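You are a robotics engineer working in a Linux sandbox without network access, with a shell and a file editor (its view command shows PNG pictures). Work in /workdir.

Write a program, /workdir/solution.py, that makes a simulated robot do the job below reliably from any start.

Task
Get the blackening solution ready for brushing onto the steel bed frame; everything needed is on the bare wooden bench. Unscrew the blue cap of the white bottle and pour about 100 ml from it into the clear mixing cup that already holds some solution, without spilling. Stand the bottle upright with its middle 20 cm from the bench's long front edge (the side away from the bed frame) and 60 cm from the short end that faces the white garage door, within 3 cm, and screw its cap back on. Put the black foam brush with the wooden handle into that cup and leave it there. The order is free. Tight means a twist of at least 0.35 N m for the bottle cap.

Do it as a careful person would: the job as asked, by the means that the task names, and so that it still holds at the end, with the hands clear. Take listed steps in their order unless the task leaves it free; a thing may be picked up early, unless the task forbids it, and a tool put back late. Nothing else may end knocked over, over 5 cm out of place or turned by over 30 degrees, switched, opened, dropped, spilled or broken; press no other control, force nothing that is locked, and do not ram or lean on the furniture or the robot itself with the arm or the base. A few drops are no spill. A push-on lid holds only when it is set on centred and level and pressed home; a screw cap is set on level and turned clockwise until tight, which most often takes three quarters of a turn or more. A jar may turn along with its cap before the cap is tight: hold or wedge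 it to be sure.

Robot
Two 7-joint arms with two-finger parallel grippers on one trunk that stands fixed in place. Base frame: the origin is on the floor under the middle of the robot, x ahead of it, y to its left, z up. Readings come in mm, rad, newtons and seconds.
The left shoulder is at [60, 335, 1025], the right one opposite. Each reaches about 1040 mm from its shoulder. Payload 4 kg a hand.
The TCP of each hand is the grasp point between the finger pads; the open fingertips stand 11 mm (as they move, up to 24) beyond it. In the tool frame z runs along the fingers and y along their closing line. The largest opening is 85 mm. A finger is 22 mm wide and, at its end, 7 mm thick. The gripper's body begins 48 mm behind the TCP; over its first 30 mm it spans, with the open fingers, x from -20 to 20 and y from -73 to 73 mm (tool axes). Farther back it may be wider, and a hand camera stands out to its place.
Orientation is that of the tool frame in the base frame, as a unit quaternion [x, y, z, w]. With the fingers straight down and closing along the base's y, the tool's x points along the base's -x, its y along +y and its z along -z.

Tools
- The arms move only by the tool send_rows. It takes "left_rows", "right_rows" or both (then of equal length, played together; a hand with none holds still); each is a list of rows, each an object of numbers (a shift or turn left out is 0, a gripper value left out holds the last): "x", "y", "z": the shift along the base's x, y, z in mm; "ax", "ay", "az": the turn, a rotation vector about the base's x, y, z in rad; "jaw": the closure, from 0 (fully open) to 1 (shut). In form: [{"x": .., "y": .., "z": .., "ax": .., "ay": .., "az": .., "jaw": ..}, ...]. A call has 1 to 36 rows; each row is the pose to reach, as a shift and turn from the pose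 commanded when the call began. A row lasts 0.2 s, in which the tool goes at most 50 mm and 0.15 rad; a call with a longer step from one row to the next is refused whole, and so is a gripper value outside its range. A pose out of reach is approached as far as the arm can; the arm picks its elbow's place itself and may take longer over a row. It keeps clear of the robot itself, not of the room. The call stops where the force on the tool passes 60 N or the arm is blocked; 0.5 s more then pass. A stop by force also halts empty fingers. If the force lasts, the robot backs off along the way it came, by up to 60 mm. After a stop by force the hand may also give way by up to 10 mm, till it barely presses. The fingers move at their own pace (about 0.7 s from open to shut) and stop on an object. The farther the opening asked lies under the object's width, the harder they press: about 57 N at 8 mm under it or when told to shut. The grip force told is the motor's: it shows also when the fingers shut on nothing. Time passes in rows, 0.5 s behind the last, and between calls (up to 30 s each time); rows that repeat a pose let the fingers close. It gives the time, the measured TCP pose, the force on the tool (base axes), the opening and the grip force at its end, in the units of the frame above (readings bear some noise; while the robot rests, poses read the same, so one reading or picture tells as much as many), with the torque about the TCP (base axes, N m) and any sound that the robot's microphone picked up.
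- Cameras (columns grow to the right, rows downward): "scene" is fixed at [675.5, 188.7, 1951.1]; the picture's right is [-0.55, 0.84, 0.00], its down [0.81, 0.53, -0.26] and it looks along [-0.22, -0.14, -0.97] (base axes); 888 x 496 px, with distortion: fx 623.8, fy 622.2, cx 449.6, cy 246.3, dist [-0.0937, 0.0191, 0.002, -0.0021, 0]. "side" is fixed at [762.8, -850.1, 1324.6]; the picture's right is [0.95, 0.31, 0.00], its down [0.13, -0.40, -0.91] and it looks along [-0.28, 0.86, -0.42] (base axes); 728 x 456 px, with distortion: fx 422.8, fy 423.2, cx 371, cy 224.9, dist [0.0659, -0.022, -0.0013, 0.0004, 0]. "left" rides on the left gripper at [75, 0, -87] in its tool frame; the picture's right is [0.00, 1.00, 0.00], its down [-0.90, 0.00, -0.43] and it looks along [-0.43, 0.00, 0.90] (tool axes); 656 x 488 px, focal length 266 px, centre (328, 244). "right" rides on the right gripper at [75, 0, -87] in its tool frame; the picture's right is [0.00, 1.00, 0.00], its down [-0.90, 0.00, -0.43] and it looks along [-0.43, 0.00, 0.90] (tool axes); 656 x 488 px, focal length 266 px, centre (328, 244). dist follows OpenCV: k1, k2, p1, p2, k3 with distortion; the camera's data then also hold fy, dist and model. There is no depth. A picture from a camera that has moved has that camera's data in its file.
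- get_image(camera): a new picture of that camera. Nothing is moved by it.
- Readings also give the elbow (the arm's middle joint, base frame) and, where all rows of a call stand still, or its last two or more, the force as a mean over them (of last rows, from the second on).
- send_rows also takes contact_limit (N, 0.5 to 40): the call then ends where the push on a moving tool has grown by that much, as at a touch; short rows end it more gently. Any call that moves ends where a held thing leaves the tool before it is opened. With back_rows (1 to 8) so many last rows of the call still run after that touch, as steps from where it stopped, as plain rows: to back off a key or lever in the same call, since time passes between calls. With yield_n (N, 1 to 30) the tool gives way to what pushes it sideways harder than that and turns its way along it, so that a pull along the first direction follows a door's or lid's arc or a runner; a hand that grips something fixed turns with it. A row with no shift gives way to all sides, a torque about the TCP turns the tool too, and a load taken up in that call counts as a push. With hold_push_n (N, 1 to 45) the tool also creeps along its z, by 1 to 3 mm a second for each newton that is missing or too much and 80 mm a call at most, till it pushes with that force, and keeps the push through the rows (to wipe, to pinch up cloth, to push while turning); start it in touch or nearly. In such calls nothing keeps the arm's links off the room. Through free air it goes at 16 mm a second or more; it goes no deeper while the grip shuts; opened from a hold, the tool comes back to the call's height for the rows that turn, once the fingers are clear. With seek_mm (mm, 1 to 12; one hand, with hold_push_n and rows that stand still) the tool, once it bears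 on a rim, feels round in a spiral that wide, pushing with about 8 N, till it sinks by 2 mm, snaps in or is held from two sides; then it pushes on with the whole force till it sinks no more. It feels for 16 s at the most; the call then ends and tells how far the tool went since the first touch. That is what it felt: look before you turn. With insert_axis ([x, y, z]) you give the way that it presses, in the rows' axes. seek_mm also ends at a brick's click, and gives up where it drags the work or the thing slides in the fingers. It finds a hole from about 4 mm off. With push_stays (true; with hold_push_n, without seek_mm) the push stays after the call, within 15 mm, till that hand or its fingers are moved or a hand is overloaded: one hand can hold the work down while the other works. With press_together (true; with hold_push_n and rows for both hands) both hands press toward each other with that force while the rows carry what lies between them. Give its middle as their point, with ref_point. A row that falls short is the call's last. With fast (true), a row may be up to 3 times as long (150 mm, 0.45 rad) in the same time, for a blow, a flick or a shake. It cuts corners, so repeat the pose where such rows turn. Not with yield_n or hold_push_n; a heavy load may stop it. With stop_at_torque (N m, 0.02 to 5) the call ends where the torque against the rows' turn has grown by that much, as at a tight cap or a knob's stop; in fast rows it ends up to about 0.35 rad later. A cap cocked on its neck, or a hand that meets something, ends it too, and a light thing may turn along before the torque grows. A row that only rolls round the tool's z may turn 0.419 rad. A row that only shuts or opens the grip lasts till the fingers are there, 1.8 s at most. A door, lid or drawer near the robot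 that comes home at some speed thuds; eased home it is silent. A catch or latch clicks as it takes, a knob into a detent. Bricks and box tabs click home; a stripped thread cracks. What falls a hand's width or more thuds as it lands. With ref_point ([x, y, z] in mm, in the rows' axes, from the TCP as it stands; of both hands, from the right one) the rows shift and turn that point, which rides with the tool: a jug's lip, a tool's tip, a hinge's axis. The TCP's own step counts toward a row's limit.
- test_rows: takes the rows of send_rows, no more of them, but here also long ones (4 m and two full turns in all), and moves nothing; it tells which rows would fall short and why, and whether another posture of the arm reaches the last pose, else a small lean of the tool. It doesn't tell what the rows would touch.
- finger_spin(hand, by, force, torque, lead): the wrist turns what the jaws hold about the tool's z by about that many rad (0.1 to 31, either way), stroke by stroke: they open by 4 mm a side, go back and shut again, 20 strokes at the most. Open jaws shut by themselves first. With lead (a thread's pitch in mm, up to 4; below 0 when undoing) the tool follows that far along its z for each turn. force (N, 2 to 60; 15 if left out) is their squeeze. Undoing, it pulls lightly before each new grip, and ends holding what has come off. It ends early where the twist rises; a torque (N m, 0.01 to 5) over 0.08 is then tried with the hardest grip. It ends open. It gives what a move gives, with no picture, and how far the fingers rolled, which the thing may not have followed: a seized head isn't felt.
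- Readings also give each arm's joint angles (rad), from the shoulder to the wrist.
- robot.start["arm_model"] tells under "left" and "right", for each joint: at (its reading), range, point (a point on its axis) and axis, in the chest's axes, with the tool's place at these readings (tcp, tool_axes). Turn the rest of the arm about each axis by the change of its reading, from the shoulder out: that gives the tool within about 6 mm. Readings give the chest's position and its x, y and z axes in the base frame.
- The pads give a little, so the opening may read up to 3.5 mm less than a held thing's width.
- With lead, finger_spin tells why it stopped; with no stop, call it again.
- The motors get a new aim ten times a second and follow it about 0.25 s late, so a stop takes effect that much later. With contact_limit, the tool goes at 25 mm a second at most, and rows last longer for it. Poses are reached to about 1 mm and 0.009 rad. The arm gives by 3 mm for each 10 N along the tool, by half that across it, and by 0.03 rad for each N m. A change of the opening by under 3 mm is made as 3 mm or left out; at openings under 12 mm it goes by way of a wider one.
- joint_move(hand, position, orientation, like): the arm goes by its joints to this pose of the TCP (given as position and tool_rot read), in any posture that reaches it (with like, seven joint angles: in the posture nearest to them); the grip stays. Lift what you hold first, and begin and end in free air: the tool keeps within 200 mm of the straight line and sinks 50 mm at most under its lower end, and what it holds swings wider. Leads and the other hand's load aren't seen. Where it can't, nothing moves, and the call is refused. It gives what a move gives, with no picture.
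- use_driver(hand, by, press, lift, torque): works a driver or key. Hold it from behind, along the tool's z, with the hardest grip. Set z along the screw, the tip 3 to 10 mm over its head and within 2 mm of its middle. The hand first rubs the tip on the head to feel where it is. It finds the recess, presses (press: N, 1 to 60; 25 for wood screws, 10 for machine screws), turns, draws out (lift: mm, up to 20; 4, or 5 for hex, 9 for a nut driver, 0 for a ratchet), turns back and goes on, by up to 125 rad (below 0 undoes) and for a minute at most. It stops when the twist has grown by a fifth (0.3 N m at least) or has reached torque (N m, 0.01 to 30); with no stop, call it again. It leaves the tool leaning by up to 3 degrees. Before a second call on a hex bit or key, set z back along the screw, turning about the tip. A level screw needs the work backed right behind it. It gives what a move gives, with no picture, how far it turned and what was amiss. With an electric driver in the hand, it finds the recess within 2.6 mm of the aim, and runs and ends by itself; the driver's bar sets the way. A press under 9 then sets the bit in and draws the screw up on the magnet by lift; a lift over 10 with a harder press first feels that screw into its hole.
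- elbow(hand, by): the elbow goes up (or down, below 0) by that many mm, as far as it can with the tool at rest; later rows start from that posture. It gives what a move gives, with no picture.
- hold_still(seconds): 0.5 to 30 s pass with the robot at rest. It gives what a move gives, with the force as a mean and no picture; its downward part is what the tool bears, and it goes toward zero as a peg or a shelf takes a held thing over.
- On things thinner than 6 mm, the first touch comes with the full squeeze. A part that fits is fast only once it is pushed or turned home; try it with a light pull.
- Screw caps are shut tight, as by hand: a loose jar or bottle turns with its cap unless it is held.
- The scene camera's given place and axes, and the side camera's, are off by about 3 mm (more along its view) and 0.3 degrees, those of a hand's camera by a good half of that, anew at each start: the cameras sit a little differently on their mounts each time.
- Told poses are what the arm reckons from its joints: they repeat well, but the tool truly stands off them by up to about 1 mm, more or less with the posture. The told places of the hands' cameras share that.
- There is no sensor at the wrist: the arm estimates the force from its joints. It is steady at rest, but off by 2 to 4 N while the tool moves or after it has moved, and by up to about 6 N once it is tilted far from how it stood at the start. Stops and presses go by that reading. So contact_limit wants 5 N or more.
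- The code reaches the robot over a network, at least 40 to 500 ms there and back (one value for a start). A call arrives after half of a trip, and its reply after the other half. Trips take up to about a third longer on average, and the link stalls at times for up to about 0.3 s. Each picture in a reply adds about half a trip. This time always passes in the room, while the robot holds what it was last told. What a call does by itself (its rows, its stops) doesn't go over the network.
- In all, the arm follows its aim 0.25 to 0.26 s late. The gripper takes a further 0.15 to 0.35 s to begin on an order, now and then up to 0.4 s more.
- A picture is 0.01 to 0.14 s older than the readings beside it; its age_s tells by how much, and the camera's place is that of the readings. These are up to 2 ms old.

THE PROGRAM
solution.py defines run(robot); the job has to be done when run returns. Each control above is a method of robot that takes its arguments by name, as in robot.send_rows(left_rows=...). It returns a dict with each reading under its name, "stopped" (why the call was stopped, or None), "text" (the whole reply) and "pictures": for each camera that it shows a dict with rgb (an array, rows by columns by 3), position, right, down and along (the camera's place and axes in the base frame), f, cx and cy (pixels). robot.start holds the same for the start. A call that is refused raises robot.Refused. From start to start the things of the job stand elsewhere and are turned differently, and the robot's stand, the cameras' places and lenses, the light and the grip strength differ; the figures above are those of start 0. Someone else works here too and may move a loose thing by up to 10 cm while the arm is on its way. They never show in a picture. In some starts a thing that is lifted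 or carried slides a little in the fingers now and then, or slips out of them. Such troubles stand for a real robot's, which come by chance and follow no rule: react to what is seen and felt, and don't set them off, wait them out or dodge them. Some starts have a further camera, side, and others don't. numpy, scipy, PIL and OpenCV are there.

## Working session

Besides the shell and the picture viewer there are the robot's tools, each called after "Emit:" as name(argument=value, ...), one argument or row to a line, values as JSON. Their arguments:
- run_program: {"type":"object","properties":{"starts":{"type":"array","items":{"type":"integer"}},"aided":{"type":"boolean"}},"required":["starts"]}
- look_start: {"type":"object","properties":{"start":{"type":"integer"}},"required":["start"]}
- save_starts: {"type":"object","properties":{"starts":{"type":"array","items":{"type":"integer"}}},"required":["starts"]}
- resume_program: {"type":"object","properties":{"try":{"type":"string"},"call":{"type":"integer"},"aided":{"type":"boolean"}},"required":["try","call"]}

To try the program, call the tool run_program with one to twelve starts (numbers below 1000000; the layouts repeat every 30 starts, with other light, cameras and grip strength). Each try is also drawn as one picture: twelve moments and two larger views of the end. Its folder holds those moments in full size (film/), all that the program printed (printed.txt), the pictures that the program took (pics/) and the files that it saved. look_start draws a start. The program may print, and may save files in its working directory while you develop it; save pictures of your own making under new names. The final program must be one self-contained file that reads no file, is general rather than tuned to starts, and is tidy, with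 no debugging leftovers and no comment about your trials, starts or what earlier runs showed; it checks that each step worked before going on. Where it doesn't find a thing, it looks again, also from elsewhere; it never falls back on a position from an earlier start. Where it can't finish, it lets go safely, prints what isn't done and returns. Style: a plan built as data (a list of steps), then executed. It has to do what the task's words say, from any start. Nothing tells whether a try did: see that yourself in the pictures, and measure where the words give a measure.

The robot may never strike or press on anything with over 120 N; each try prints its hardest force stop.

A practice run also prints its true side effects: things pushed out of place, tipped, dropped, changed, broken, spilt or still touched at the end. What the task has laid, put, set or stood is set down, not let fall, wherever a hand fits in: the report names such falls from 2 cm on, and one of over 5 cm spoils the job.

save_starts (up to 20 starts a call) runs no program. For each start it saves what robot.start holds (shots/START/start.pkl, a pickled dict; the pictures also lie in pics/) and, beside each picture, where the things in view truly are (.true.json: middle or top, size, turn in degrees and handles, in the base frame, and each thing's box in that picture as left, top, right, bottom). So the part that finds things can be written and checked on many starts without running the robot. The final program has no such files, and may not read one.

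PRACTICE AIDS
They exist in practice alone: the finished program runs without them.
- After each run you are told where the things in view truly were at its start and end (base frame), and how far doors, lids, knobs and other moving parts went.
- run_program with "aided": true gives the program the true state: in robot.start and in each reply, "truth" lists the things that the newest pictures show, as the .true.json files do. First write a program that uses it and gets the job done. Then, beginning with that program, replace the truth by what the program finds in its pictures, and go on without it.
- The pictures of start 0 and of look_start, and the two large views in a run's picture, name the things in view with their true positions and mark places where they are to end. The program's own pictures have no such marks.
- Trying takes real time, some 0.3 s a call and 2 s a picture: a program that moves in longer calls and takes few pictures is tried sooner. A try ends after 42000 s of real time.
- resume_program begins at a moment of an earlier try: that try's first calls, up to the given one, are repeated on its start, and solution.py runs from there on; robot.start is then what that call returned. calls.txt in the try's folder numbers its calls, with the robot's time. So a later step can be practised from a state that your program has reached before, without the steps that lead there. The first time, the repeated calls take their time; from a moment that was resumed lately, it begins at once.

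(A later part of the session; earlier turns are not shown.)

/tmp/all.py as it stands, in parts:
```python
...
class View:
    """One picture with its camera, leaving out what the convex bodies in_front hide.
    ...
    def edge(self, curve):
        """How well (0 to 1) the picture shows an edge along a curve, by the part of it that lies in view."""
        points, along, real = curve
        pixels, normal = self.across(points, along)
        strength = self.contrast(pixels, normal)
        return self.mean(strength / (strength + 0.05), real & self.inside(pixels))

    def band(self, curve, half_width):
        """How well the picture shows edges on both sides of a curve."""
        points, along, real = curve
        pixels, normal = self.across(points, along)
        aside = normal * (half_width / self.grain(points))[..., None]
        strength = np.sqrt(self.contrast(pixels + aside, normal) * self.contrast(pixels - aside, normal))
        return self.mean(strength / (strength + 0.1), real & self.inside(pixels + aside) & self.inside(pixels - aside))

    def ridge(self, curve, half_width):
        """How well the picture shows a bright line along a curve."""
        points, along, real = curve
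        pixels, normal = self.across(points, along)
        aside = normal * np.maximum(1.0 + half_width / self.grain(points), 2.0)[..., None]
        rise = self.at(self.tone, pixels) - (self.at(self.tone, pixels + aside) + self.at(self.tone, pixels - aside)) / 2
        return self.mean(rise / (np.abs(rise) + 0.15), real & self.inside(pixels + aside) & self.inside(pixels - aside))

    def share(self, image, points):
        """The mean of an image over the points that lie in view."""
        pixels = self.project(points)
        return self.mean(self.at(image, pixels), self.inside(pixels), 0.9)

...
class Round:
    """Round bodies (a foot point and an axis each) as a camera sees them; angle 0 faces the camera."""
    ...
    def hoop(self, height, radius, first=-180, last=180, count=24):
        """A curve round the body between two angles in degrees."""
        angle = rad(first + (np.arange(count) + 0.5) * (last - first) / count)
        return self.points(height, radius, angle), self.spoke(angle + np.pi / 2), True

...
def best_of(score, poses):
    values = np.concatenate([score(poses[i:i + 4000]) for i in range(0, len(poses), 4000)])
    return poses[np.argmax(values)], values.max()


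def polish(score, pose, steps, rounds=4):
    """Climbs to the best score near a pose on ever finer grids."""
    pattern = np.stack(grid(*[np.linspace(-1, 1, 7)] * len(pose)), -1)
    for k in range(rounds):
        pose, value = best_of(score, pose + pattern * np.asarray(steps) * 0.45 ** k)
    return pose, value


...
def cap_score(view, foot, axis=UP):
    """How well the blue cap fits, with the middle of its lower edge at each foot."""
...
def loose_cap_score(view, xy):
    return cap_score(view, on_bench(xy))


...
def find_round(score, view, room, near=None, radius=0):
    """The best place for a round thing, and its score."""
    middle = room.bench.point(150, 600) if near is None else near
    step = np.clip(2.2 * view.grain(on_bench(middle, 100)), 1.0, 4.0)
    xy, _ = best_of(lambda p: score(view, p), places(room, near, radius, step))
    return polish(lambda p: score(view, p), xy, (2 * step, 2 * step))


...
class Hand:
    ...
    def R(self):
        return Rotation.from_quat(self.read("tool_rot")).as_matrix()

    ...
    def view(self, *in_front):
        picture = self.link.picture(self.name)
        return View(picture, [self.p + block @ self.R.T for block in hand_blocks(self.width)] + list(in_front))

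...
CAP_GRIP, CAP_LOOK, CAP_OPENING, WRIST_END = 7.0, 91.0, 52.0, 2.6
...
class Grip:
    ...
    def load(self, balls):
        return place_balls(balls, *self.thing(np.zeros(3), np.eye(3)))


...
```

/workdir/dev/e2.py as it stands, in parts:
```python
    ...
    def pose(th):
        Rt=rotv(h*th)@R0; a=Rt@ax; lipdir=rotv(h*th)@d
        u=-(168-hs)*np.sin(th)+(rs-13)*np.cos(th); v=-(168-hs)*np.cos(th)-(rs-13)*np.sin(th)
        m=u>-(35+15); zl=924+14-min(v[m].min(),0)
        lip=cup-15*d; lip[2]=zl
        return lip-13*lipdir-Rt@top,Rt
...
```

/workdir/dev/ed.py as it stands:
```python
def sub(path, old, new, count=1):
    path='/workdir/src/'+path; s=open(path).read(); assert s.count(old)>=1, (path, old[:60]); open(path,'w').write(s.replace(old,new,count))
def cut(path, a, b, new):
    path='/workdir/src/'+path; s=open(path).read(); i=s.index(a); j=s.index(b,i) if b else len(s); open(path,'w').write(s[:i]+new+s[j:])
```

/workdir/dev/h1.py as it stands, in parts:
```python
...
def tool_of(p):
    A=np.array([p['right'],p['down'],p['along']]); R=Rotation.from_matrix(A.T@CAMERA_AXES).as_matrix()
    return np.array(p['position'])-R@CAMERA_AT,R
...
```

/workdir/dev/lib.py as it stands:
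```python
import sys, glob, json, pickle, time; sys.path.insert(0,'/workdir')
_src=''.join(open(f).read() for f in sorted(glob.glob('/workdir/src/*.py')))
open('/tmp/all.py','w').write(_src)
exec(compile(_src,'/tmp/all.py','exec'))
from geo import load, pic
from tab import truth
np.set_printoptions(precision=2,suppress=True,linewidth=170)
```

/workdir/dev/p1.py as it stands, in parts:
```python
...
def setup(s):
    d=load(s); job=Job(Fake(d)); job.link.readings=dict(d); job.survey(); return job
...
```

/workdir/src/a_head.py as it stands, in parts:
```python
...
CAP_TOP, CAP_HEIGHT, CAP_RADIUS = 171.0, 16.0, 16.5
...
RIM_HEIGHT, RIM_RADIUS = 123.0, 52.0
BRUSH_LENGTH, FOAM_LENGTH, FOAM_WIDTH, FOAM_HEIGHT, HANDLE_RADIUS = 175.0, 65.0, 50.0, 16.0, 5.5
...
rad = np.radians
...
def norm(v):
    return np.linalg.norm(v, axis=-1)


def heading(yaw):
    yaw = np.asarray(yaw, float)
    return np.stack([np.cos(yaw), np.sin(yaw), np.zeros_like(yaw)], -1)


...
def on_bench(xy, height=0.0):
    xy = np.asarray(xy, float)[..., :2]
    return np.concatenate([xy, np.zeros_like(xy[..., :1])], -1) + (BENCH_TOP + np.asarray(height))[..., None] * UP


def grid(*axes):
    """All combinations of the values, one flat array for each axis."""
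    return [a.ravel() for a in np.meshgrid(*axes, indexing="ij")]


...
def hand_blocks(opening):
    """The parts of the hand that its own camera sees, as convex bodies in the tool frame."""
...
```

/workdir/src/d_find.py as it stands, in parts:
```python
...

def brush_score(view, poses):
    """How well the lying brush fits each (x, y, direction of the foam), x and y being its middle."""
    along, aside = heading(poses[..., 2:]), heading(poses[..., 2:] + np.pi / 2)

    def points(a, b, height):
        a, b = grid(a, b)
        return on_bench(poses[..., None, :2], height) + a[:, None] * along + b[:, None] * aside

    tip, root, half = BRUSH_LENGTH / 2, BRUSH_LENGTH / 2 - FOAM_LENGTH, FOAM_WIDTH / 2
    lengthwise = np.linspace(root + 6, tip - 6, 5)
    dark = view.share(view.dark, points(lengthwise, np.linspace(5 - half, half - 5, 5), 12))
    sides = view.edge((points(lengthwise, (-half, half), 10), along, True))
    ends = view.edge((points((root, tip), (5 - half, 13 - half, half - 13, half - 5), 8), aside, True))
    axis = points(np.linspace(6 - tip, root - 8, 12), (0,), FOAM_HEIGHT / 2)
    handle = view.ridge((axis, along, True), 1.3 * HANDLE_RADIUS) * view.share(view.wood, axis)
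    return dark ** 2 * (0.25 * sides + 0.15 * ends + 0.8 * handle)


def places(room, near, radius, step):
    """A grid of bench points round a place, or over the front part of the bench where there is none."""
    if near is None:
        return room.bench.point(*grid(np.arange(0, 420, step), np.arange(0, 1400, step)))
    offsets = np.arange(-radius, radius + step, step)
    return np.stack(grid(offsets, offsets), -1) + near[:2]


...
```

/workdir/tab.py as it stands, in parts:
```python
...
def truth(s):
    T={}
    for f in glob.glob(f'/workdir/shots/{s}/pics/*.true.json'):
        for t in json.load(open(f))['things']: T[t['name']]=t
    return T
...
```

View /workdir/pics/z.png

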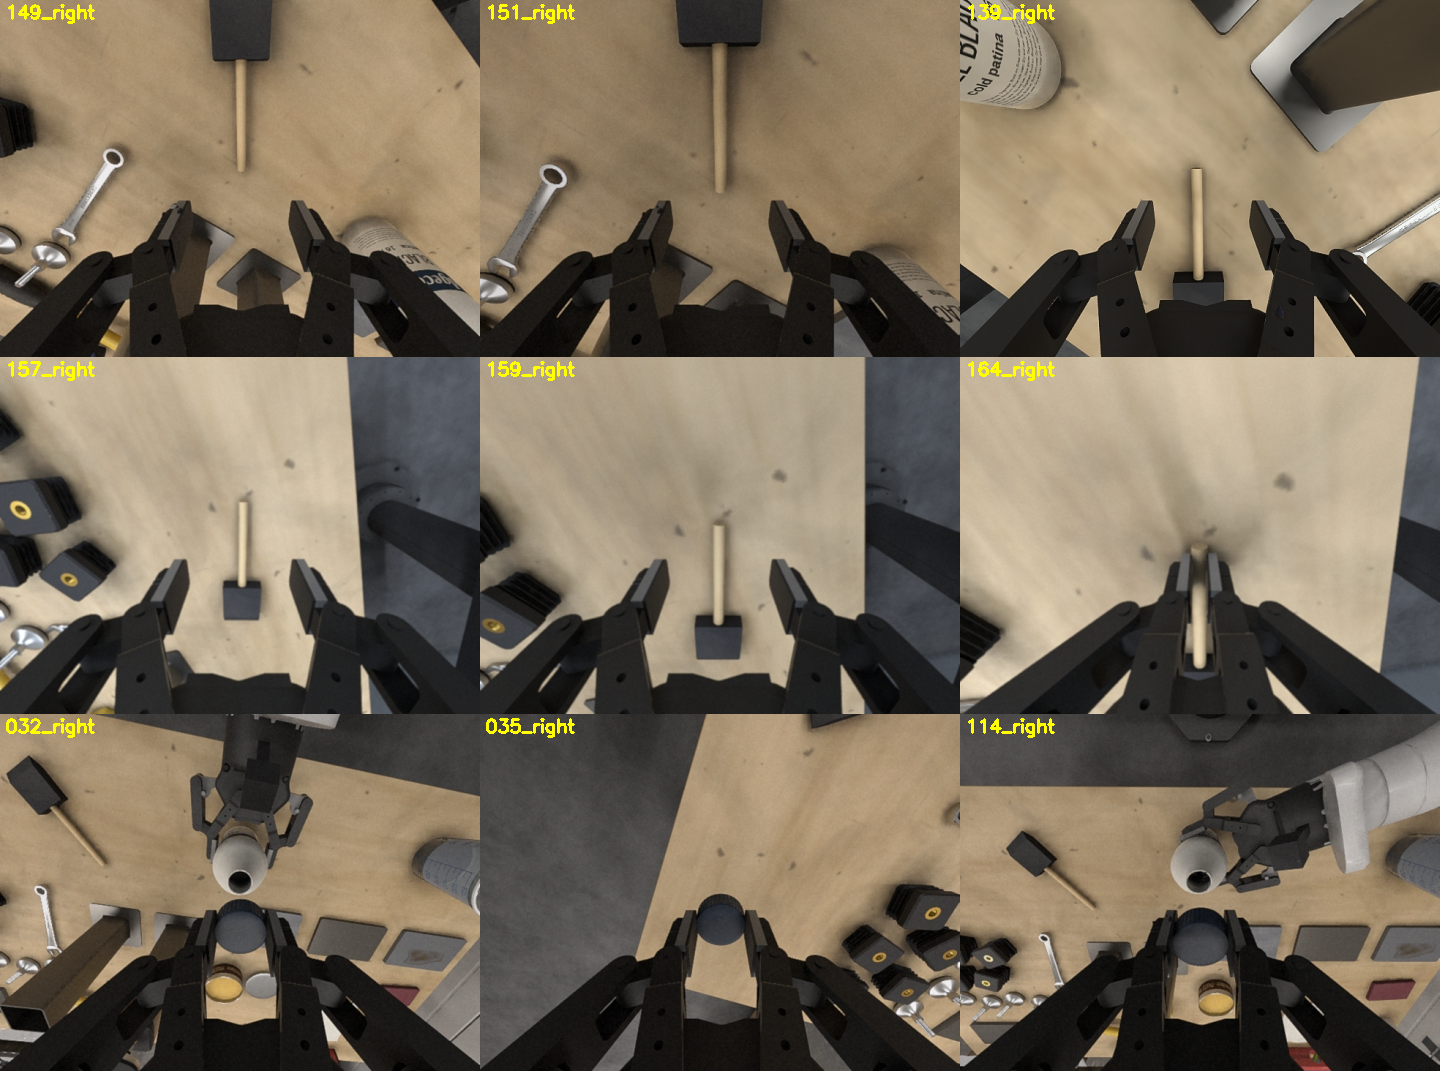

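```bash
cd /workdir/dev && python3 - <<'E'
from ed import *
cut('d_find.py','def brush_score(view, poses):','def places(','''class Lying:
    """Lying brushes, each as (x, y, direction of the foam), x and y being its middle."""
    TIP, ROOT, HALF = BRUSH_LENGTH / 2, BRUSH_LENGTH / 2 - FOAM_LENGTH, FOAM_WIDTH / 2

    def __init__(self, poses):
        self.middle = poses[..., None, :2]
        self.along, self.aside = heading(poses[..., 2:]), heading(poses[..., 2:] + np.pi / 2)

    def points(self, along, aside=(0,), height=FOAM_HEIGHT / 2):
        along, aside = grid(along, aside)
        return on_bench(self.middle, height) + along[:, None] * self.along + aside[:, None] * self.aside

    def lengthwise(self, *place):
        return self.points(*place), self.along, True

    def crosswise(self, *place):
        return self.points(*place), self.aside, True


def brush_score(view, poses):
    """How well the whole brush fits each pose."""
    brush = Lying(poses)
    tip, root, half = brush.TIP, brush.ROOT, brush.HALF
    foam = np.linspace(root + 6, tip - 6, 5)
    dark = view.share(view.dark, brush.points(foam, np.linspace(5 - half, half - 5, 5), 12))
    sides = view.edge(brush.lengthwise(foam, (-half, half), 10))
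    ends = view.edge(brush.crosswise((root, tip), (5 - half, 13 - half, half - 13, half - 5)))
    axis = brush.lengthwise(np.linspace(6 - tip, root - 8, 12))
    handle = view.ridge(axis, 1.3 * HANDLE_RADIUS) * view.share(view.wood, axis[0])
    return dark ** 2 * (0.25 * sides + 0.15 * ends + 0.8 * handle)


def handle_score(view, poses):
    """How well the handle with its free end fits each pose, for a camera close by."""
    brush = Lying(poses)
    last, rest, beyond = (view.band(brush.lengthwise(np.linspace(*stretch, 8) - brush.TIP), HANDLE_RADIUS)
                          for stretch in ((2, 16), (22, 85), (-18, -4)))
    return np.sqrt(rest * np.maximum(last - 0.7 * beyond, 0))


def near_brush_score(view, poses):
    """How well the handle and the foam's root fit each pose, for a camera close by."""
    brush = Lying(poses)
    root, aside = brush.ROOT, (-20, -12, 12, 20)
    dark = view.share(view.dark, brush.points((root + 3, root + 9), aside, 12))
    bare = 1 - view.share(view.dark, brush.points((root - 14, root - 20), aside))
    sides = view.edge(brush.lengthwise((root + 4, root + 10), (-brush.HALF, brush.HALF), 12))
    return dark * bare * (0.25 * sides + 1.2 * handle_score(view, poses))


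''')
E
cat > b1.py <<'E'
from h1 import *
import re
for s in range(12):
    T=truth(s); B=[v for k,v in T.items() if 'brush' in k][0]; true=np.r_[B['centre'][:2],rad(B['yaw'])]
    n=0
    for f in sorted(glob.glob(f'/workdir/runs/007_start{s}/pics/*_right.json'))+sorted(glob.glob(f'/workdir/runs/007_start{s}/pics/*_left.json')):
        j=json.load(open(f)); tp,R=tool_of(j)
        if tp[2]>935 or R[2,2]>-0.6 or n>=3: continue
        n+=1
        v=View(pic(f[:-5]),[tp+b@R.T for b in hand_blocks(64)]); t=time.time()
        G=true+np.stack(grid(np.arange(-20,21,2.),np.arange(-20,21,2.),np.arange(-.12,.121,.03)),-1)
        p,_=best_of(lambda P:near_brush_score(v,P),G); p,val=polish(lambda P:near_brush_score(v,P),p,(2,2,.03),3); t=time.time()-t
        al=heading(p[2]); 
        h=[handle_score(v,p+np.r_[al[:2]*d,0]) for d in (0,-25,-12,-5,5,12,25)]
        G=true+np.stack(grid(np.arange(-90,91,3.),np.arange(-90,91,3.),np.arange(-.1,.11,.05)),-1); G=G[norm(G[:,:2]-p[:2])>15]
        d=p-true; print(s,f[-14:-5],'z%.0f'%tp[2],'side %+.0f'%(R[:,0]@al),'err',np.array([d[:2]@al[:2],d[1]*al[0]-d[0]*al[1],100*d[2]]),'%.2f'%val,np.array(h),'junk %.2f'%best_of(lambda P:near_brush_score(v,P),G)[1],'%.1fs'%t)
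E
python3 b1.py
```

```text
0 149_right z926 side +1 err [ 7.01 -2.34  0.25] 0.75 [0.46 0.1  0.28 0.4  0.45 0.41 0.29] junk 0.15 0.0s
0 151_right z871 side +1 err [ 3.24 -2.3   0.55] 0.60 [0.36 0.08 0.17 0.3  0.38 0.36 0.23] junk 0.12 0.1s
0 159_right z927 side +1 err [ 5.52 -2.33  0.75] 0.71 [0.43 0.1  0.27 0.39 0.41 0.35 0.29] junk 0.16 0.0s
1 154_right z926 side +1 err [ 2.43  2.92 -0.65] 0.70 [0.42 0.1  0.25 0.37 0.41 0.33 0.33] junk 0.15 0.0s
1 156_right z871 side +1 err [-18.34  21.27  11.75] 0.05 [0.03 0.   0.02 0.02 0.02 0.03 0.03] junk 0.62 0.0s
1 162_right z926 side +1 err [-18.96  17.76  10.7 ] 0.05 [0.04 0.02 0.02 0.03 0.03 0.02 0.  ] junk 0.56 0.0s
2 148_right z926 side +1 err [-4.01 -2.64 -2.45] 0.72 [0.43 0.05 0.27 0.4  0.41 0.33 0.21] junk 0.14 0.0s
2 150_right z872 side +1 err [-2.24 -2.79 -1.75] 0.73 [0.45 0.08 0.29 0.41 0.42 0.35 0.24] junk 0.11 0.0s
2 156_right z927 side +1 err [-4.51 -2.65 -2.  ] 0.72 [0.43 0.06 0.27 0.39 0.41 0.34 0.16] junk 0.14 0.0s
3 175_right z927 side +1 err [ 5.13  1.38 -0.55] 0.75 [0.46 0.   0.29 0.43 0.44 0.36 0.27] junk 0.13 0.0s
3 177_right z872 side +1 err [ 4.22  1.39 -0.04] 0.67 [0.41 0.   0.16 0.34 0.45 0.42 0.31] junk 0.11 0.0s
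3 185_right z926 side +1 err [ 5.04  1.34 -0.45] 0.76 [0.47 0.   0.32 0.44 0.45 0.38 0.29] junk 0.17 0.0s
4 165_right z925 side -1 err [-1.23  2.6  -0.8 ] 0.68 [0.42 0.09 0.21 0.35 0.44 0.39 0.29] junk 0.17 0.0s
4 167_right z872 side -1 err [-1.15  2.74 -1.25] 0.70 [0.42 0.06 0.21 0.36 0.43 0.39 0.28] junk 0.15 0.0s
4 173_right z925 side -1 err [-0.05  2.71 -1.  ] 0.71 [0.43 0.   0.25 0.38 0.43 0.37 0.29] junk 0.18 0.0s
5 185_right z927 side +1 err [ 3.4   0.65 -1.45] 0.65 [0.38 0.   0.27 0.36 0.35 0.28 0.22] junk 0.15 0.0s
5 190_right z926 side +1 err [ 1.78  0.39 -1.45] 0.66 [0.39 0.04 0.26 0.36 0.36 0.3  0.25] junk 0.14 0.0s
5 195_right z926 side +1 err [ 1.34  0.69 -1.75] 0.66 [0.39 0.   0.24 0.35 0.36 0.3  0.24] junk 0.16 0.0s
6 170_right z927 side +1 err [10.84  0.6  -2.2 ] 0.63 [0.36 0.09 0.26 0.36 0.32 0.24 0.2 ] junk 0.16 0.0s
6 172_right z871 side +1 err [ 8.56 -0.09 -1.55] 0.61 [0.35 0.16 0.21 0.31 0.35 0.3  0.2 ] junk 0.13 0.0s
6 178_right z926 side +1 err [ 7.37  0.05 -1.55] 0.66 [0.38 0.17 0.22 0.35 0.35 0.26 0.19] junk 0.13 0.0s
7 137_right z926 side -1 err [1.47 2.66 2.  ] 0.70 [0.42 0.05 0.27 0.38 0.4  0.34 0.24] junk 0.17 0.0s
7 139_right z872 side -1 err [0.04 2.93 1.  ] 0.72 [0.44 0.   0.27 0.38 0.44 0.36 0.21] junk 0.16 0.0s
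7 145_right z926 side -1 err [ 2.    2.83 -1.35] 0.69 [0.4  0.05 0.26 0.37 0.37 0.29 0.17] junk 0.17 0.0s
8 250_right z917 side -1 err [-0.89  1.42  1.25] 0.66 [0.39 0.05 0.26 0.37 0.36 0.3  0.24] junk 0.25 0.0s
8 252_right z869 side -1 err [-5.68  1.25  1.  ] 0.65 [0.39 0.08 0.15 0.3  0.42 0.39 0.27] junk 0.23 0.0s
8 256_right z828 side -1 err [-19.18  -6.35  -1.  ] 0.02 [0.11 0.05 0.05 0.05 0.16 0.2  0.2 ] junk 0.16 0.1s
9 148_right z926 side -1 err [0.33 2.07 0.8 ] 0.76 [0.46 0.09 0.31 0.42 0.45 0.39 0.31] junk 0.19 0.0s
9 150_right z872 side -1 err [0.75 1.97 0.75] 0.77 [0.47 0.11 0.31 0.43 0.46 0.4  0.27] junk 0.19 0.0s
9 158_right z927 side -1 err [1.12 2.19 0.8 ] 0.75 [0.45 0.07 0.31 0.42 0.44 0.38 0.27] junk 0.18 0.1s
10 149_right z926 side +1 err [ 1.74 -2.37  0.25] 0.73 [0.44 0.07 0.29 0.41 0.43 0.37 0.27] junk 0.16 0.0s
10 154_right z926 side +1 err [ 1.74 -2.37  0.25] 0.71 [0.43 0.07 0.24 0.37 0.43 0.38 0.28] junk 0.15 0.0s
10 159_right z926 side +1 err [ 5.17 -2.34  0.2 ] 0.73 [0.44 0.09 0.34 0.43 0.42 0.34 0.25] junk 0.17 0.0s
11 157_right z927 side -1 err [-1.33  0.97 -0.25] 0.66 [0.38 0.11 0.27 0.36 0.37 0.32 0.32] junk 0.20 0.0s
11 159_right z871 side -1 err [-0.53  1.09 -0.2 ] 0.63 [0.36 0.04 0.26 0.34 0.35 0.3  0.31] junk 0.26 0.0s
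11 164_right z826 side -1 err [-20.56  12.37   0.75] 0.10 [0.13 0.03 0.07 0.09 0.16 0.25 0.3 ] junk 0.13 0.0s
```

```bash
cd /workdir/dev && python3 - <<'E'
from ed import *
sub('d_find.py','''    return dark * bare * (0.25 * sides + 1.2 * handle_score(view, poses))''','''    end = view.edge(brush.crosswise((root,), aside, 1))
    return dark * bare * (0.15 * sides + 0.3 * end + handle_score(view, poses))''')
E
python3 b1.py | cut -c1-110
```

```text
0 149_right z926 side +1 err [ 3.59 -2.27  0.45] 0.79 [0.42 0.09 0.21 0.35 0.46 0.44 0.31] junk 0.17 0.1s
0 151_right z871 side +1 err [ 1.62 -2.28  0.55] 0.71 [0.35 0.09 0.14 0.27 0.38 0.37 0.27] junk 0.16 0.1s
0 159_right z927 side +1 err [ 2.   -2.21  1.  ] 0.79 [0.41 0.09 0.19 0.33 0.43 0.37 0.29] junk 0.24 0.1s
1 154_right z926 side +1 err [ 1.06  2.88 -0.75] 0.79 [0.41 0.09 0.23 0.36 0.41 0.35 0.33] junk 0.18 0.1s
1 156_right z871 side +1 err [-14.31  17.72  12.2 ] 0.09 [0.03 0.   0.02 0.03 0.02 0.01 0.  ] junk 0.50 0.1s
1 162_right z926 side +1 err [-15.83  17.14   3.75] 0.10 [0.04 0.   0.03 0.04 0.03 0.02 0.01] junk 0.67 0.1s
2 148_right z926 side +1 err [-7.01 -2.33 -2.  ] 0.81 [0.42 0.03 0.21 0.35 0.42 0.36 0.23] junk 0.24 0.1s
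2 150_right z872 side +1 err [-4.37 -2.82 -1.8 ] 0.80 [0.44 0.07 0.25 0.38 0.43 0.38 0.24] junk 0.14 0.1s
2 156_right z927 side +1 err [-6.89 -2.78 -2.2 ] 0.80 [0.43 0.05 0.22 0.36 0.43 0.37 0.19] junk 0.22 0.1s
3 175_right z927 side +1 err [-0.96  1.37 -0.55] 0.76 [0.42 0.   0.07 0.31 0.46 0.43 0.29] junk 0.21 0.1s
3 177_right z872 side +1 err [0.31 1.38 0.  ] 0.67 [0.36 0.   0.06 0.25 0.43 0.45 0.33] junk 0.11 0.1s
3 185_right z926 side +1 err [-1.13  1.37 -0.25] 0.78 [0.43 0.   0.13 0.33 0.47 0.45 0.32] junk 0.22 0.1s
4 165_right z925 side -1 err [-1.13  2.6  -0.8 ] 0.78 [0.42 0.09 0.22 0.35 0.44 0.39 0.29] junk 0.23 0.1s
4 167_right z872 side -1 err [-0.48  2.82 -1.25] 0.81 [0.43 0.04 0.24 0.37 0.43 0.37 0.28] junk 0.18 0.1s
4 173_right z925 side -1 err [-0.65  2.83 -0.8 ] 0.81 [0.43 0.   0.24 0.37 0.43 0.37 0.29] junk 0.22 0.1s
5 185_right z927 side +1 err [ 1.44  0.43 -1.04] 0.75 [0.38 0.02 0.24 0.34 0.36 0.3  0.27] junk 0.15 0.1s
5 190_right z926 side +1 err [ 1.16  0.32 -1.45] 0.76 [0.39 0.02 0.25 0.35 0.37 0.31 0.26] junk 0.16 0.1s
5 195_right z926 side +1 err [ 1.52  0.61 -1.55] 0.76 [0.39 0.02 0.24 0.35 0.36 0.29 0.25] junk 0.16 0.1s
6 170_right z927 side +1 err [ 4.11  0.68 -2.  ] 0.72 [0.35 0.2  0.12 0.26 0.36 0.31 0.21] junk 0.20 0.1s
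6 172_right z871 side +1 err [ 3.87 -0.17 -1.75] 0.69 [0.32 0.18 0.12 0.25 0.36 0.34 0.25] junk 0.14 0.1s
6 178_right z926 side +1 err [ 4.14 -0.21 -1.55] 0.75 [0.38 0.2  0.16 0.3  0.37 0.29 0.19] junk 0.19 0.1s
7 137_right z926 side -1 err [0.03 2.71 2.  ] 0.80 [0.41 0.05 0.25 0.36 0.42 0.35 0.24] junk 0.20 0.1s
7 139_right z872 side -1 err [-1.65  3.    1.2 ] 0.82 [0.43 0.   0.23 0.36 0.44 0.39 0.23] junk 0.23 0.1s
7 145_right z926 side -1 err [-0.32  2.69 -1.55] 0.79 [0.4  0.03 0.22 0.34 0.4  0.32 0.16] junk 0.19 0.0s
8 250_right z917 side -1 err [-2.53  1.38  1.25] 0.77 [0.39 0.05 0.23 0.34 0.37 0.32 0.25] junk 0.26 0.0s
8 252_right z869 side -1 err [-3.07  1.34  1.05] 0.73 [0.41 0.08 0.21 0.35 0.42 0.36 0.25] junk 0.27 0.1s
8 256_right z828 side -1 err [-19.35  -6.33  -1.2 ] 0.02 [0.11 0.05 0.05 0.06 0.16 0.19 0.18] junk 0.19 0.1s
9 148_right z926 side -1 err [1.04 2.04 0.8 ] 0.85 [0.46 0.11 0.32 0.43 0.44 0.38 0.31] junk 0.22 0.1s
9 150_right z872 side -1 err [1.63 1.96 0.75] 0.86 [0.47 0.11 0.33 0.44 0.45 0.39 0.26] junk 0.18 0.1s
9 158_right z927 side -1 err [0.61 2.25 1.  ] 0.84 [0.45 0.05 0.31 0.42 0.45 0.38 0.27] junk 0.23 0.1s
10 149_right z926 side +1 err [-4.64 -2.29  0.35] 0.75 [0.39 0.07 0.17 0.3  0.44 0.43 0.32] junk 0.25 0.1s
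10 154_right z926 side +1 err [-4.51 -2.29  0.5 ] 0.72 [0.35 0.   0.12 0.26 0.41 0.43 0.31] junk 0.24 0.1s
10 159_right z926 side +1 err [-4.61 -2.31  0.55] 0.75 [0.39 0.04 0.16 0.3  0.44 0.43 0.31] junk 0.22 0.1s
11 157_right z927 side -1 err [-0.02  1.01 -0.2 ] 0.75 [0.38 0.12 0.3  0.37 0.36 0.31 0.32] junk 0.24 0.1s
11 159_right z871 side -1 err [ 1.09  1.06 -0.2 ] 0.74 [0.36 0.06 0.27 0.35 0.34 0.29 0.33] junk 0.21 0.1s
11 164_right z826 side -1 err [-21.06  14.7    4.35] 0.09 [0.13 0.03 0.07 0.11 0.17 0.23 0.23] junk 0.15 0.1s
```

```bash
cd /workdir/dev && cat > k1.py <<'E'
from h1 import *
# cap in the right hand
for s in map(int,sys.argv[1:]):
    for f in sorted(glob.glob(f'/workdir/runs/007_start{s}/pics/*_right.json')):
        j=json.load(open(f)); tp,R=tool_of(j); n=int(f[-14:-11])
        if not 30<n<140 or 56<n<85: continue
        v=View(pic(f[:-5]),[tp+b@R.T for b in hand_blocks(32.8)])
        def fs(P):
            foot=tp+(P+(0,0,CAP_GRIP+CAP_HEIGHT))@R.T; axis=-R[:,2]; cap=Round(v,foot,axis)
            blue=v.share(v.blue,cap.points(CAP_HEIGHT,11,rad(np.arange(0,360,30.))))
            return (0.25+0.75*blue)*(v.edge(cap.hoop(CAP_HEIGHT,CAP_RADIUS,125,235,12))+v.edge(cap.hoop(0,CAP_RADIUS,-55,55,12))+0.5*v.edge(cap.hoop(CAP_HEIGHT,CAP_RADIUS,-55,55,12)))/2.5
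        G=np.stack(grid(np.arange(-10,10.1,1),np.arange(-3,3.1,1),np.arange(-28,12,1.)),-1)
        p,_=best_of(fs,G); p,val=polish(fs,p,(1,1,1),3)
        f2=lambda P:cap_score(v,tp+(P+(0,0,CAP_GRIP+CAP_HEIGHT))@R.T,-R[:,2])
        q,_=best_of(f2,G); q,v2=polish(f2,q,(1,1,1),3)
        print(s,n,p,'%.2f'%val,q,'%.2f'%v2)
E
python3 k1.py 0 7 8 5 11
```

```text
0 32 [-1.52  0.75  5.7 ] 0.44 [-0.73  0.67  5.47] 0.45
0 35 [-0.45  0.15 12.65] 0.73 [-0.25  0.27 12.65] 0.76
0 50 [-2.2   0.75  7.8 ] 0.81 [-2.1   0.85  7.77] 0.89
0 52 [-2.77  0.4   8.95] 0.80 [-2.45  0.48  8.45] 0.88
0 55 [-2.8   0.33  8.54] 0.81 [-2.52  0.48  8.3 ] 0.89
0 86 [-2.55  0.67  8.55] 0.81 [-2.35  0.48  8.28] 0.90
0 90 [-2.65  0.6   8.17] 0.80 [-2.78  0.52  8.38] 0.88
0 94 [-3.27 -0.07  9.27] 0.80 [-2.7   0.52  8.52] 0.88
0 114 [-3.33 -0.29 -3.  ] 0.48 [-0.9   0.67 -5.25] 0.51
0 116 [-3.42  0.18 -2.99] 0.47 [-2.17  0.12 -4.24] 0.49
7 32 [-2.73  1.82  6.67] 0.43 [-1.73  2.18  5.55] 0.43
7 36 [-2.72  1.6   6.65] 0.76 [-2.4   1.58  6.29] 0.78
7 45 [-2.4   1.75  6.47] 0.80 [-2.5   1.58  6.42] 0.89
7 48 [-2.32  1.78  6.39] 0.81 [-2.62  1.58  6.54] 0.90
7 50 [-2.32  1.93  6.39] 0.80 [-2.93  1.33  6.93] 0.88
7 53 [-2.18  2.    6.18] 0.80 [-2.4   1.67  6.32] 0.88
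7 55 [-2.27  1.75  6.27] 0.81 [-2.48  1.67  6.42] 0.89
7 86 [-2.29  2.    6.35] 0.80 [-2.42  1.67  6.35] 0.88
7 105 [-2.9   1.75  6.32] 0.52 [-2.1   1.52  5.58] 0.52
7 107 [-2.97  2.33  6.45] 0.53 [-2.12  1.52  5.71] 0.54
7 137 [ -3.22   3.67 -26.18] 0.12 [ 0.27  0.   -0.18] 0.12
7 139 [ -5.25   3.67 -22.6 ] 0.09 [  1.68   2.15 -28.16] 0.12
8 35 [ 2.33 -3.33  2.6 ] 0.10 [ 7.32 -2.85 -8.24] 0.08
8 37 [ -8.4    3.67 -26.27] 0.08 [ -2.6    4.45 -28.  ] 0.09
8 44 [0.27 0.18 4.22] 0.61 [1.01 0.15 3.24] 0.62
8 48 [0.42 0.42 3.92] 0.71 [1.01 0.27 3.17] 0.74
8 85 [ 0.9   0.33 -1.05] 0.78 [ 0.53  0.42 -0.86] 0.82
8 96 [ 0.33  0.33 -8.73] 0.85 [-0.08  0.4  -8.4 ] 0.92
8 102 [ 0.53  0.58 -9.13] 0.76 [ 0.27  0.18 -8.71] 0.79
8 113 [  0.03   0.33 -11.7 ] 0.85 [ -0.15   0.33 -11.52] 0.92
8 119 [ -0.4    0.33 -17.12] 0.76 [ -0.3    0.27 -17.18] 0.79
8 136 [ -1.42   1.3  -23.03] 0.27 [ -0.55   0.48 -23.63] 0.30
8 138 [ -2.8    0.15 -22.2 ] 0.26 [ -0.93   0.18 -23.4 ] 0.29
5 37 [  7.55  -3.18 -15.44] 0.06 [  5.83  -1.93 -13.98] 0.06
5 40 [  3.    -1.85 -14.67] 0.08 [ -8.     1.12 -28.  ] 0.10
5 46 [-0.88 -2.    2.28] 0.59 [-0.6  -1.93  1.93] 0.60
5 50 [-0.95 -1.93  2.35] 0.67 [-0.31 -1.8   1.65] 0.68
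5 91 [-1.82 -1.85  3.15] 0.81 [-1.12 -1.63  2.63] 0.89
5 93 [-1.82 -1.92  3.15] 0.81 [-1.03 -1.67  2.62] 0.89
5 95 [-1.68 -1.85  2.95] 0.80 [-1.18 -1.63  2.78] 0.89
5 97 [-1.95 -1.85  3.35] 0.80 [-1.1  -1.67  2.58] 0.89
5 100 [-1.75 -1.85  3.01] 0.81 [-1.1  -1.67  2.58] 0.89
5 102 [-1.82 -1.85  3.15] 0.80 [-1.07 -1.67  2.62] 0.89
5 104 [-1.88 -1.85  3.22] 0.81 [-1.03 -1.67  2.58] 0.89
5 106 [-1.95 -1.85  3.35] 0.81 [-1.1  -1.67  2.58] 0.89
5 108 [-1.88 -1.78  3.22] 0.81 [-1.1  -1.67  2.58] 0.89
5 110 [-1.68 -1.85  2.95] 0.81 [-1.1  -1.67  2.58] 0.89
5 112 [-1.48 -2.27  2.75] 0.80 [-1.14 -1.67  2.62] 0.88
5 115 [-1.75 -1.85  3.01] 0.80 [-1.1  -1.67  2.58] 0.89
5 117 [-1.88 -1.82  3.22] 0.80 [-1.1  -1.67  2.58] 0.89
5 119 [-1.65 -2.08  3.05] 0.80 [-1.1  -1.67  2.58] 0.89
5 122 [-1.33 -2.15  2.67] 0.81 [-1.03 -1.67  2.58] 0.89
5 127 [-1.43 -2.22  2.83] 0.80 [-1.03 -1.67  2.58] 0.88
5 131 [-1.68 -1.85  2.95] 0.80 [-1.03 -1.67  2.58] 0.89
5 135 [-1.75 -1.85  3.01] 0.80 [-1.   -1.67  2.52] 0.88
11 36 [  9.53   1.15 -12.61] 0.06 [ 4.02  2.73 -2.32] 0.06
11 38 [-7.35 -4.   11.65] 0.12 [  0.33  -2.93 -17.4 ] 0.11
11 45 [-0.73 -0.92  2.13] 0.44 [-0.27 -1.07  1.45] 0.43
11 49 [-1.18 -0.52  3.03] 0.74 [-1.65  0.07  3.01] 0.77
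11 85 [-2.3  -1.6   4.85] 0.74 [-1.6  -0.27  3.33] 0.79
11 87 [-1.92 -1.4   3.92] 0.74 [-0.99  0.07  2.72] 0.81
11 91 [-1.67 -0.73  3.4 ] 0.74 [-1.18 -0.48  3.03] 0.81
11 95 [-2.03 -1.18  4.18] 0.75 [-1.48 -1.    3.57] 0.80
11 100 [-1.85 -1.18  3.7 ] 0.75 [-1.45 -0.83  3.13] 0.80
11 103 [-1.9  -1.18  3.97] 0.72 [-1.42 -0.48  3.09] 0.79
11 125 [-1.23  0.07  2.72] 0.51 [-1.02  0.15  2.17] 0.50
11 127 [-1.12  0.07  2.38] 0.51 [-0.63  0.18  1.75] 0.51
```

```bash
cd /workdir/dev && ls ../runs/007_start8/pics/*scene.png | xargs -n1 basename | tr '\n' ' '; cat > k2.py <<'E'
from p1 import *
job=setup(8); room=job.room
for f in sorted(glob.glob('/workdir/runs/007_start8/pics/*_scene.json'))[-22:-8:2]+sorted(glob.glob('/workdir/runs/007_start8/pics/*_side.json'))[-2:]:
    v=View(pic(f[:-5])); xy,val=find_round(loose_cap_score,v,room); xy2,val2=find_round(lambda v,p:loose_cap_score(v,p)*(norm(p-xy)>30),v,room)
    print(f[-14:],xy,'%.2f'%val,xy2,'%.2f'%val2)
out=[]
for s in range(0,40):
    job=setup(s); room=job.room; P=job.link.robot.start['pictures']; row=[]
    for cam in ('scene','side','left','right'):
        if cam not in P: row.append(0); continue
        v=View(P[cam]) if cam in('scene','side') else getattr(job,cam).view()
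        top=on_bench(room.bottle,163); b=v.origin[:2]+(top[:2]-v.origin[:2])*(v.origin[2]-808)/(v.origin[2]-top[2])
        xy,val=find_round(lambda v,p:loose_cap_score(v,p)*(norm(p-b)>60)*(norm(p-room.cup)>RIM_RADIUS),v,room); row.append(val)
    out.append(row)
print(np.array(out).T)
E
python3 k2.py
```

```text
000_scene.png 001_scene.png 010_scene.png 018_scene.png 049_scene.png 065_scene.png 068_scene.png 069_scene.png 083_scene.png 086_scene.png 087_scene.png 100_scene.png 103_scene.png 104_scene.png 117_scene.png 120_scene.png 121_scene.png 152_scene.png 160_scene.png 168_scene.png 176_scene.png 179_scene.png 190_scene.png 191_scene.png 195_scene.png 210_scene.png 211_scene.png 212_scene.png 227_scene.png 228_scene.png 229_scene.png 244_scene.png 245_scene.png 246_scene.png 271_scene.png 276_scene.png 284_scene.png 289_scene.png 292_scene.png 293_scene.png 294_scene.png 299_scene.png 304_scene.png 309_scene.png 314_scene.png 317_scene.png 318_scene.png 319_scene.png 327_scene.png 332_scene.png 340_scene.png 345_scene.png 348_scene.png 349_scene.png 350_scene.png 355_scene.png 360_scene.png 365_scene.png 373_scene.png 376_scene.png 292_scene.json [ 746.62 -276.37] 0.85 [638.   366.08] 0.64
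294_scene.json [ 746.62 -276.37] 0.85 [637.94 366.08] 0.64
304_scene.json [ 746.62 -276.37] 0.85 [638.81 367.49] 0.64
314_scene.json [ 746.62 -276.37] 0.85 [637.88 366.44] 0.64
318_scene.json [ 746.62 -276.37] 0.85 [639.02 367.22] 0.64
327_scene.json [ 746.62 -276.37] 0.85 [638.81 367.49] 0.64
340_scene.json [ 746.62 -276.37] 0.85 [640.25 369.65] 0.64
/213_side.json [ 729.97 -277.14] 0.85 [715.93  17.02] 0.52
/230_side.json [ 729.97 -277.14] 0.85 [716.47  17.14] 0.51
[[0.22 0.21 0.24 0.21 0.19 0.19 0.23 0.34 0.22 0.26 0.18 0.22 0.2  0.24 0.22 0.2  0.29 0.25 0.28 0.18 0.16 0.16 0.22 0.27 0.29 0.2  0.18 0.44 0.19 0.17 0.19 0.27 0.19
  0.18 0.2  0.17 0.16 0.49 0.22 0.19]
 [0.51 0.57 0.83 0.7  0.59 0.34 0.81 0.36 0.36 0.58 0.69 0.31 0.48 0.21 0.66 0.43 0.47 0.53 0.32 0.2  0.5  0.48 0.3  0.28 0.61 0.34 0.45 0.54 0.39 0.36 0.48 0.59 0.47
  0.78 0.55 0.53 0.33 0.54 0.23 0.4 ]
 [0.27 0.21 0.27 0.29 0.33 0.23 0.35 0.18 0.3  0.49 0.29 0.27 0.27 0.19 0.19 0.24 0.19 0.4  0.47 0.21 0.23 0.3  0.38 0.29 0.31 0.56 0.39 0.2  0.36 0.3  0.19 0.18 0.19
  0.24 0.33 0.27 0.18 0.2  0.36 0.48]
 [0.31 0.44 0.44 0.18 0.34 0.37 0.43 0.33 0.58 0.17 0.35 0.3  0.29 0.48 0.19 0.21 0.49 0.48 0.18 0.46 0.28 0.17 0.44 0.34 0.17 0.39 0.35 0.18 0.24 0.41 0.3  0.41 0.2
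  0.22 0.21 0.5  0.37 0.29 0.55 0.16]]
```

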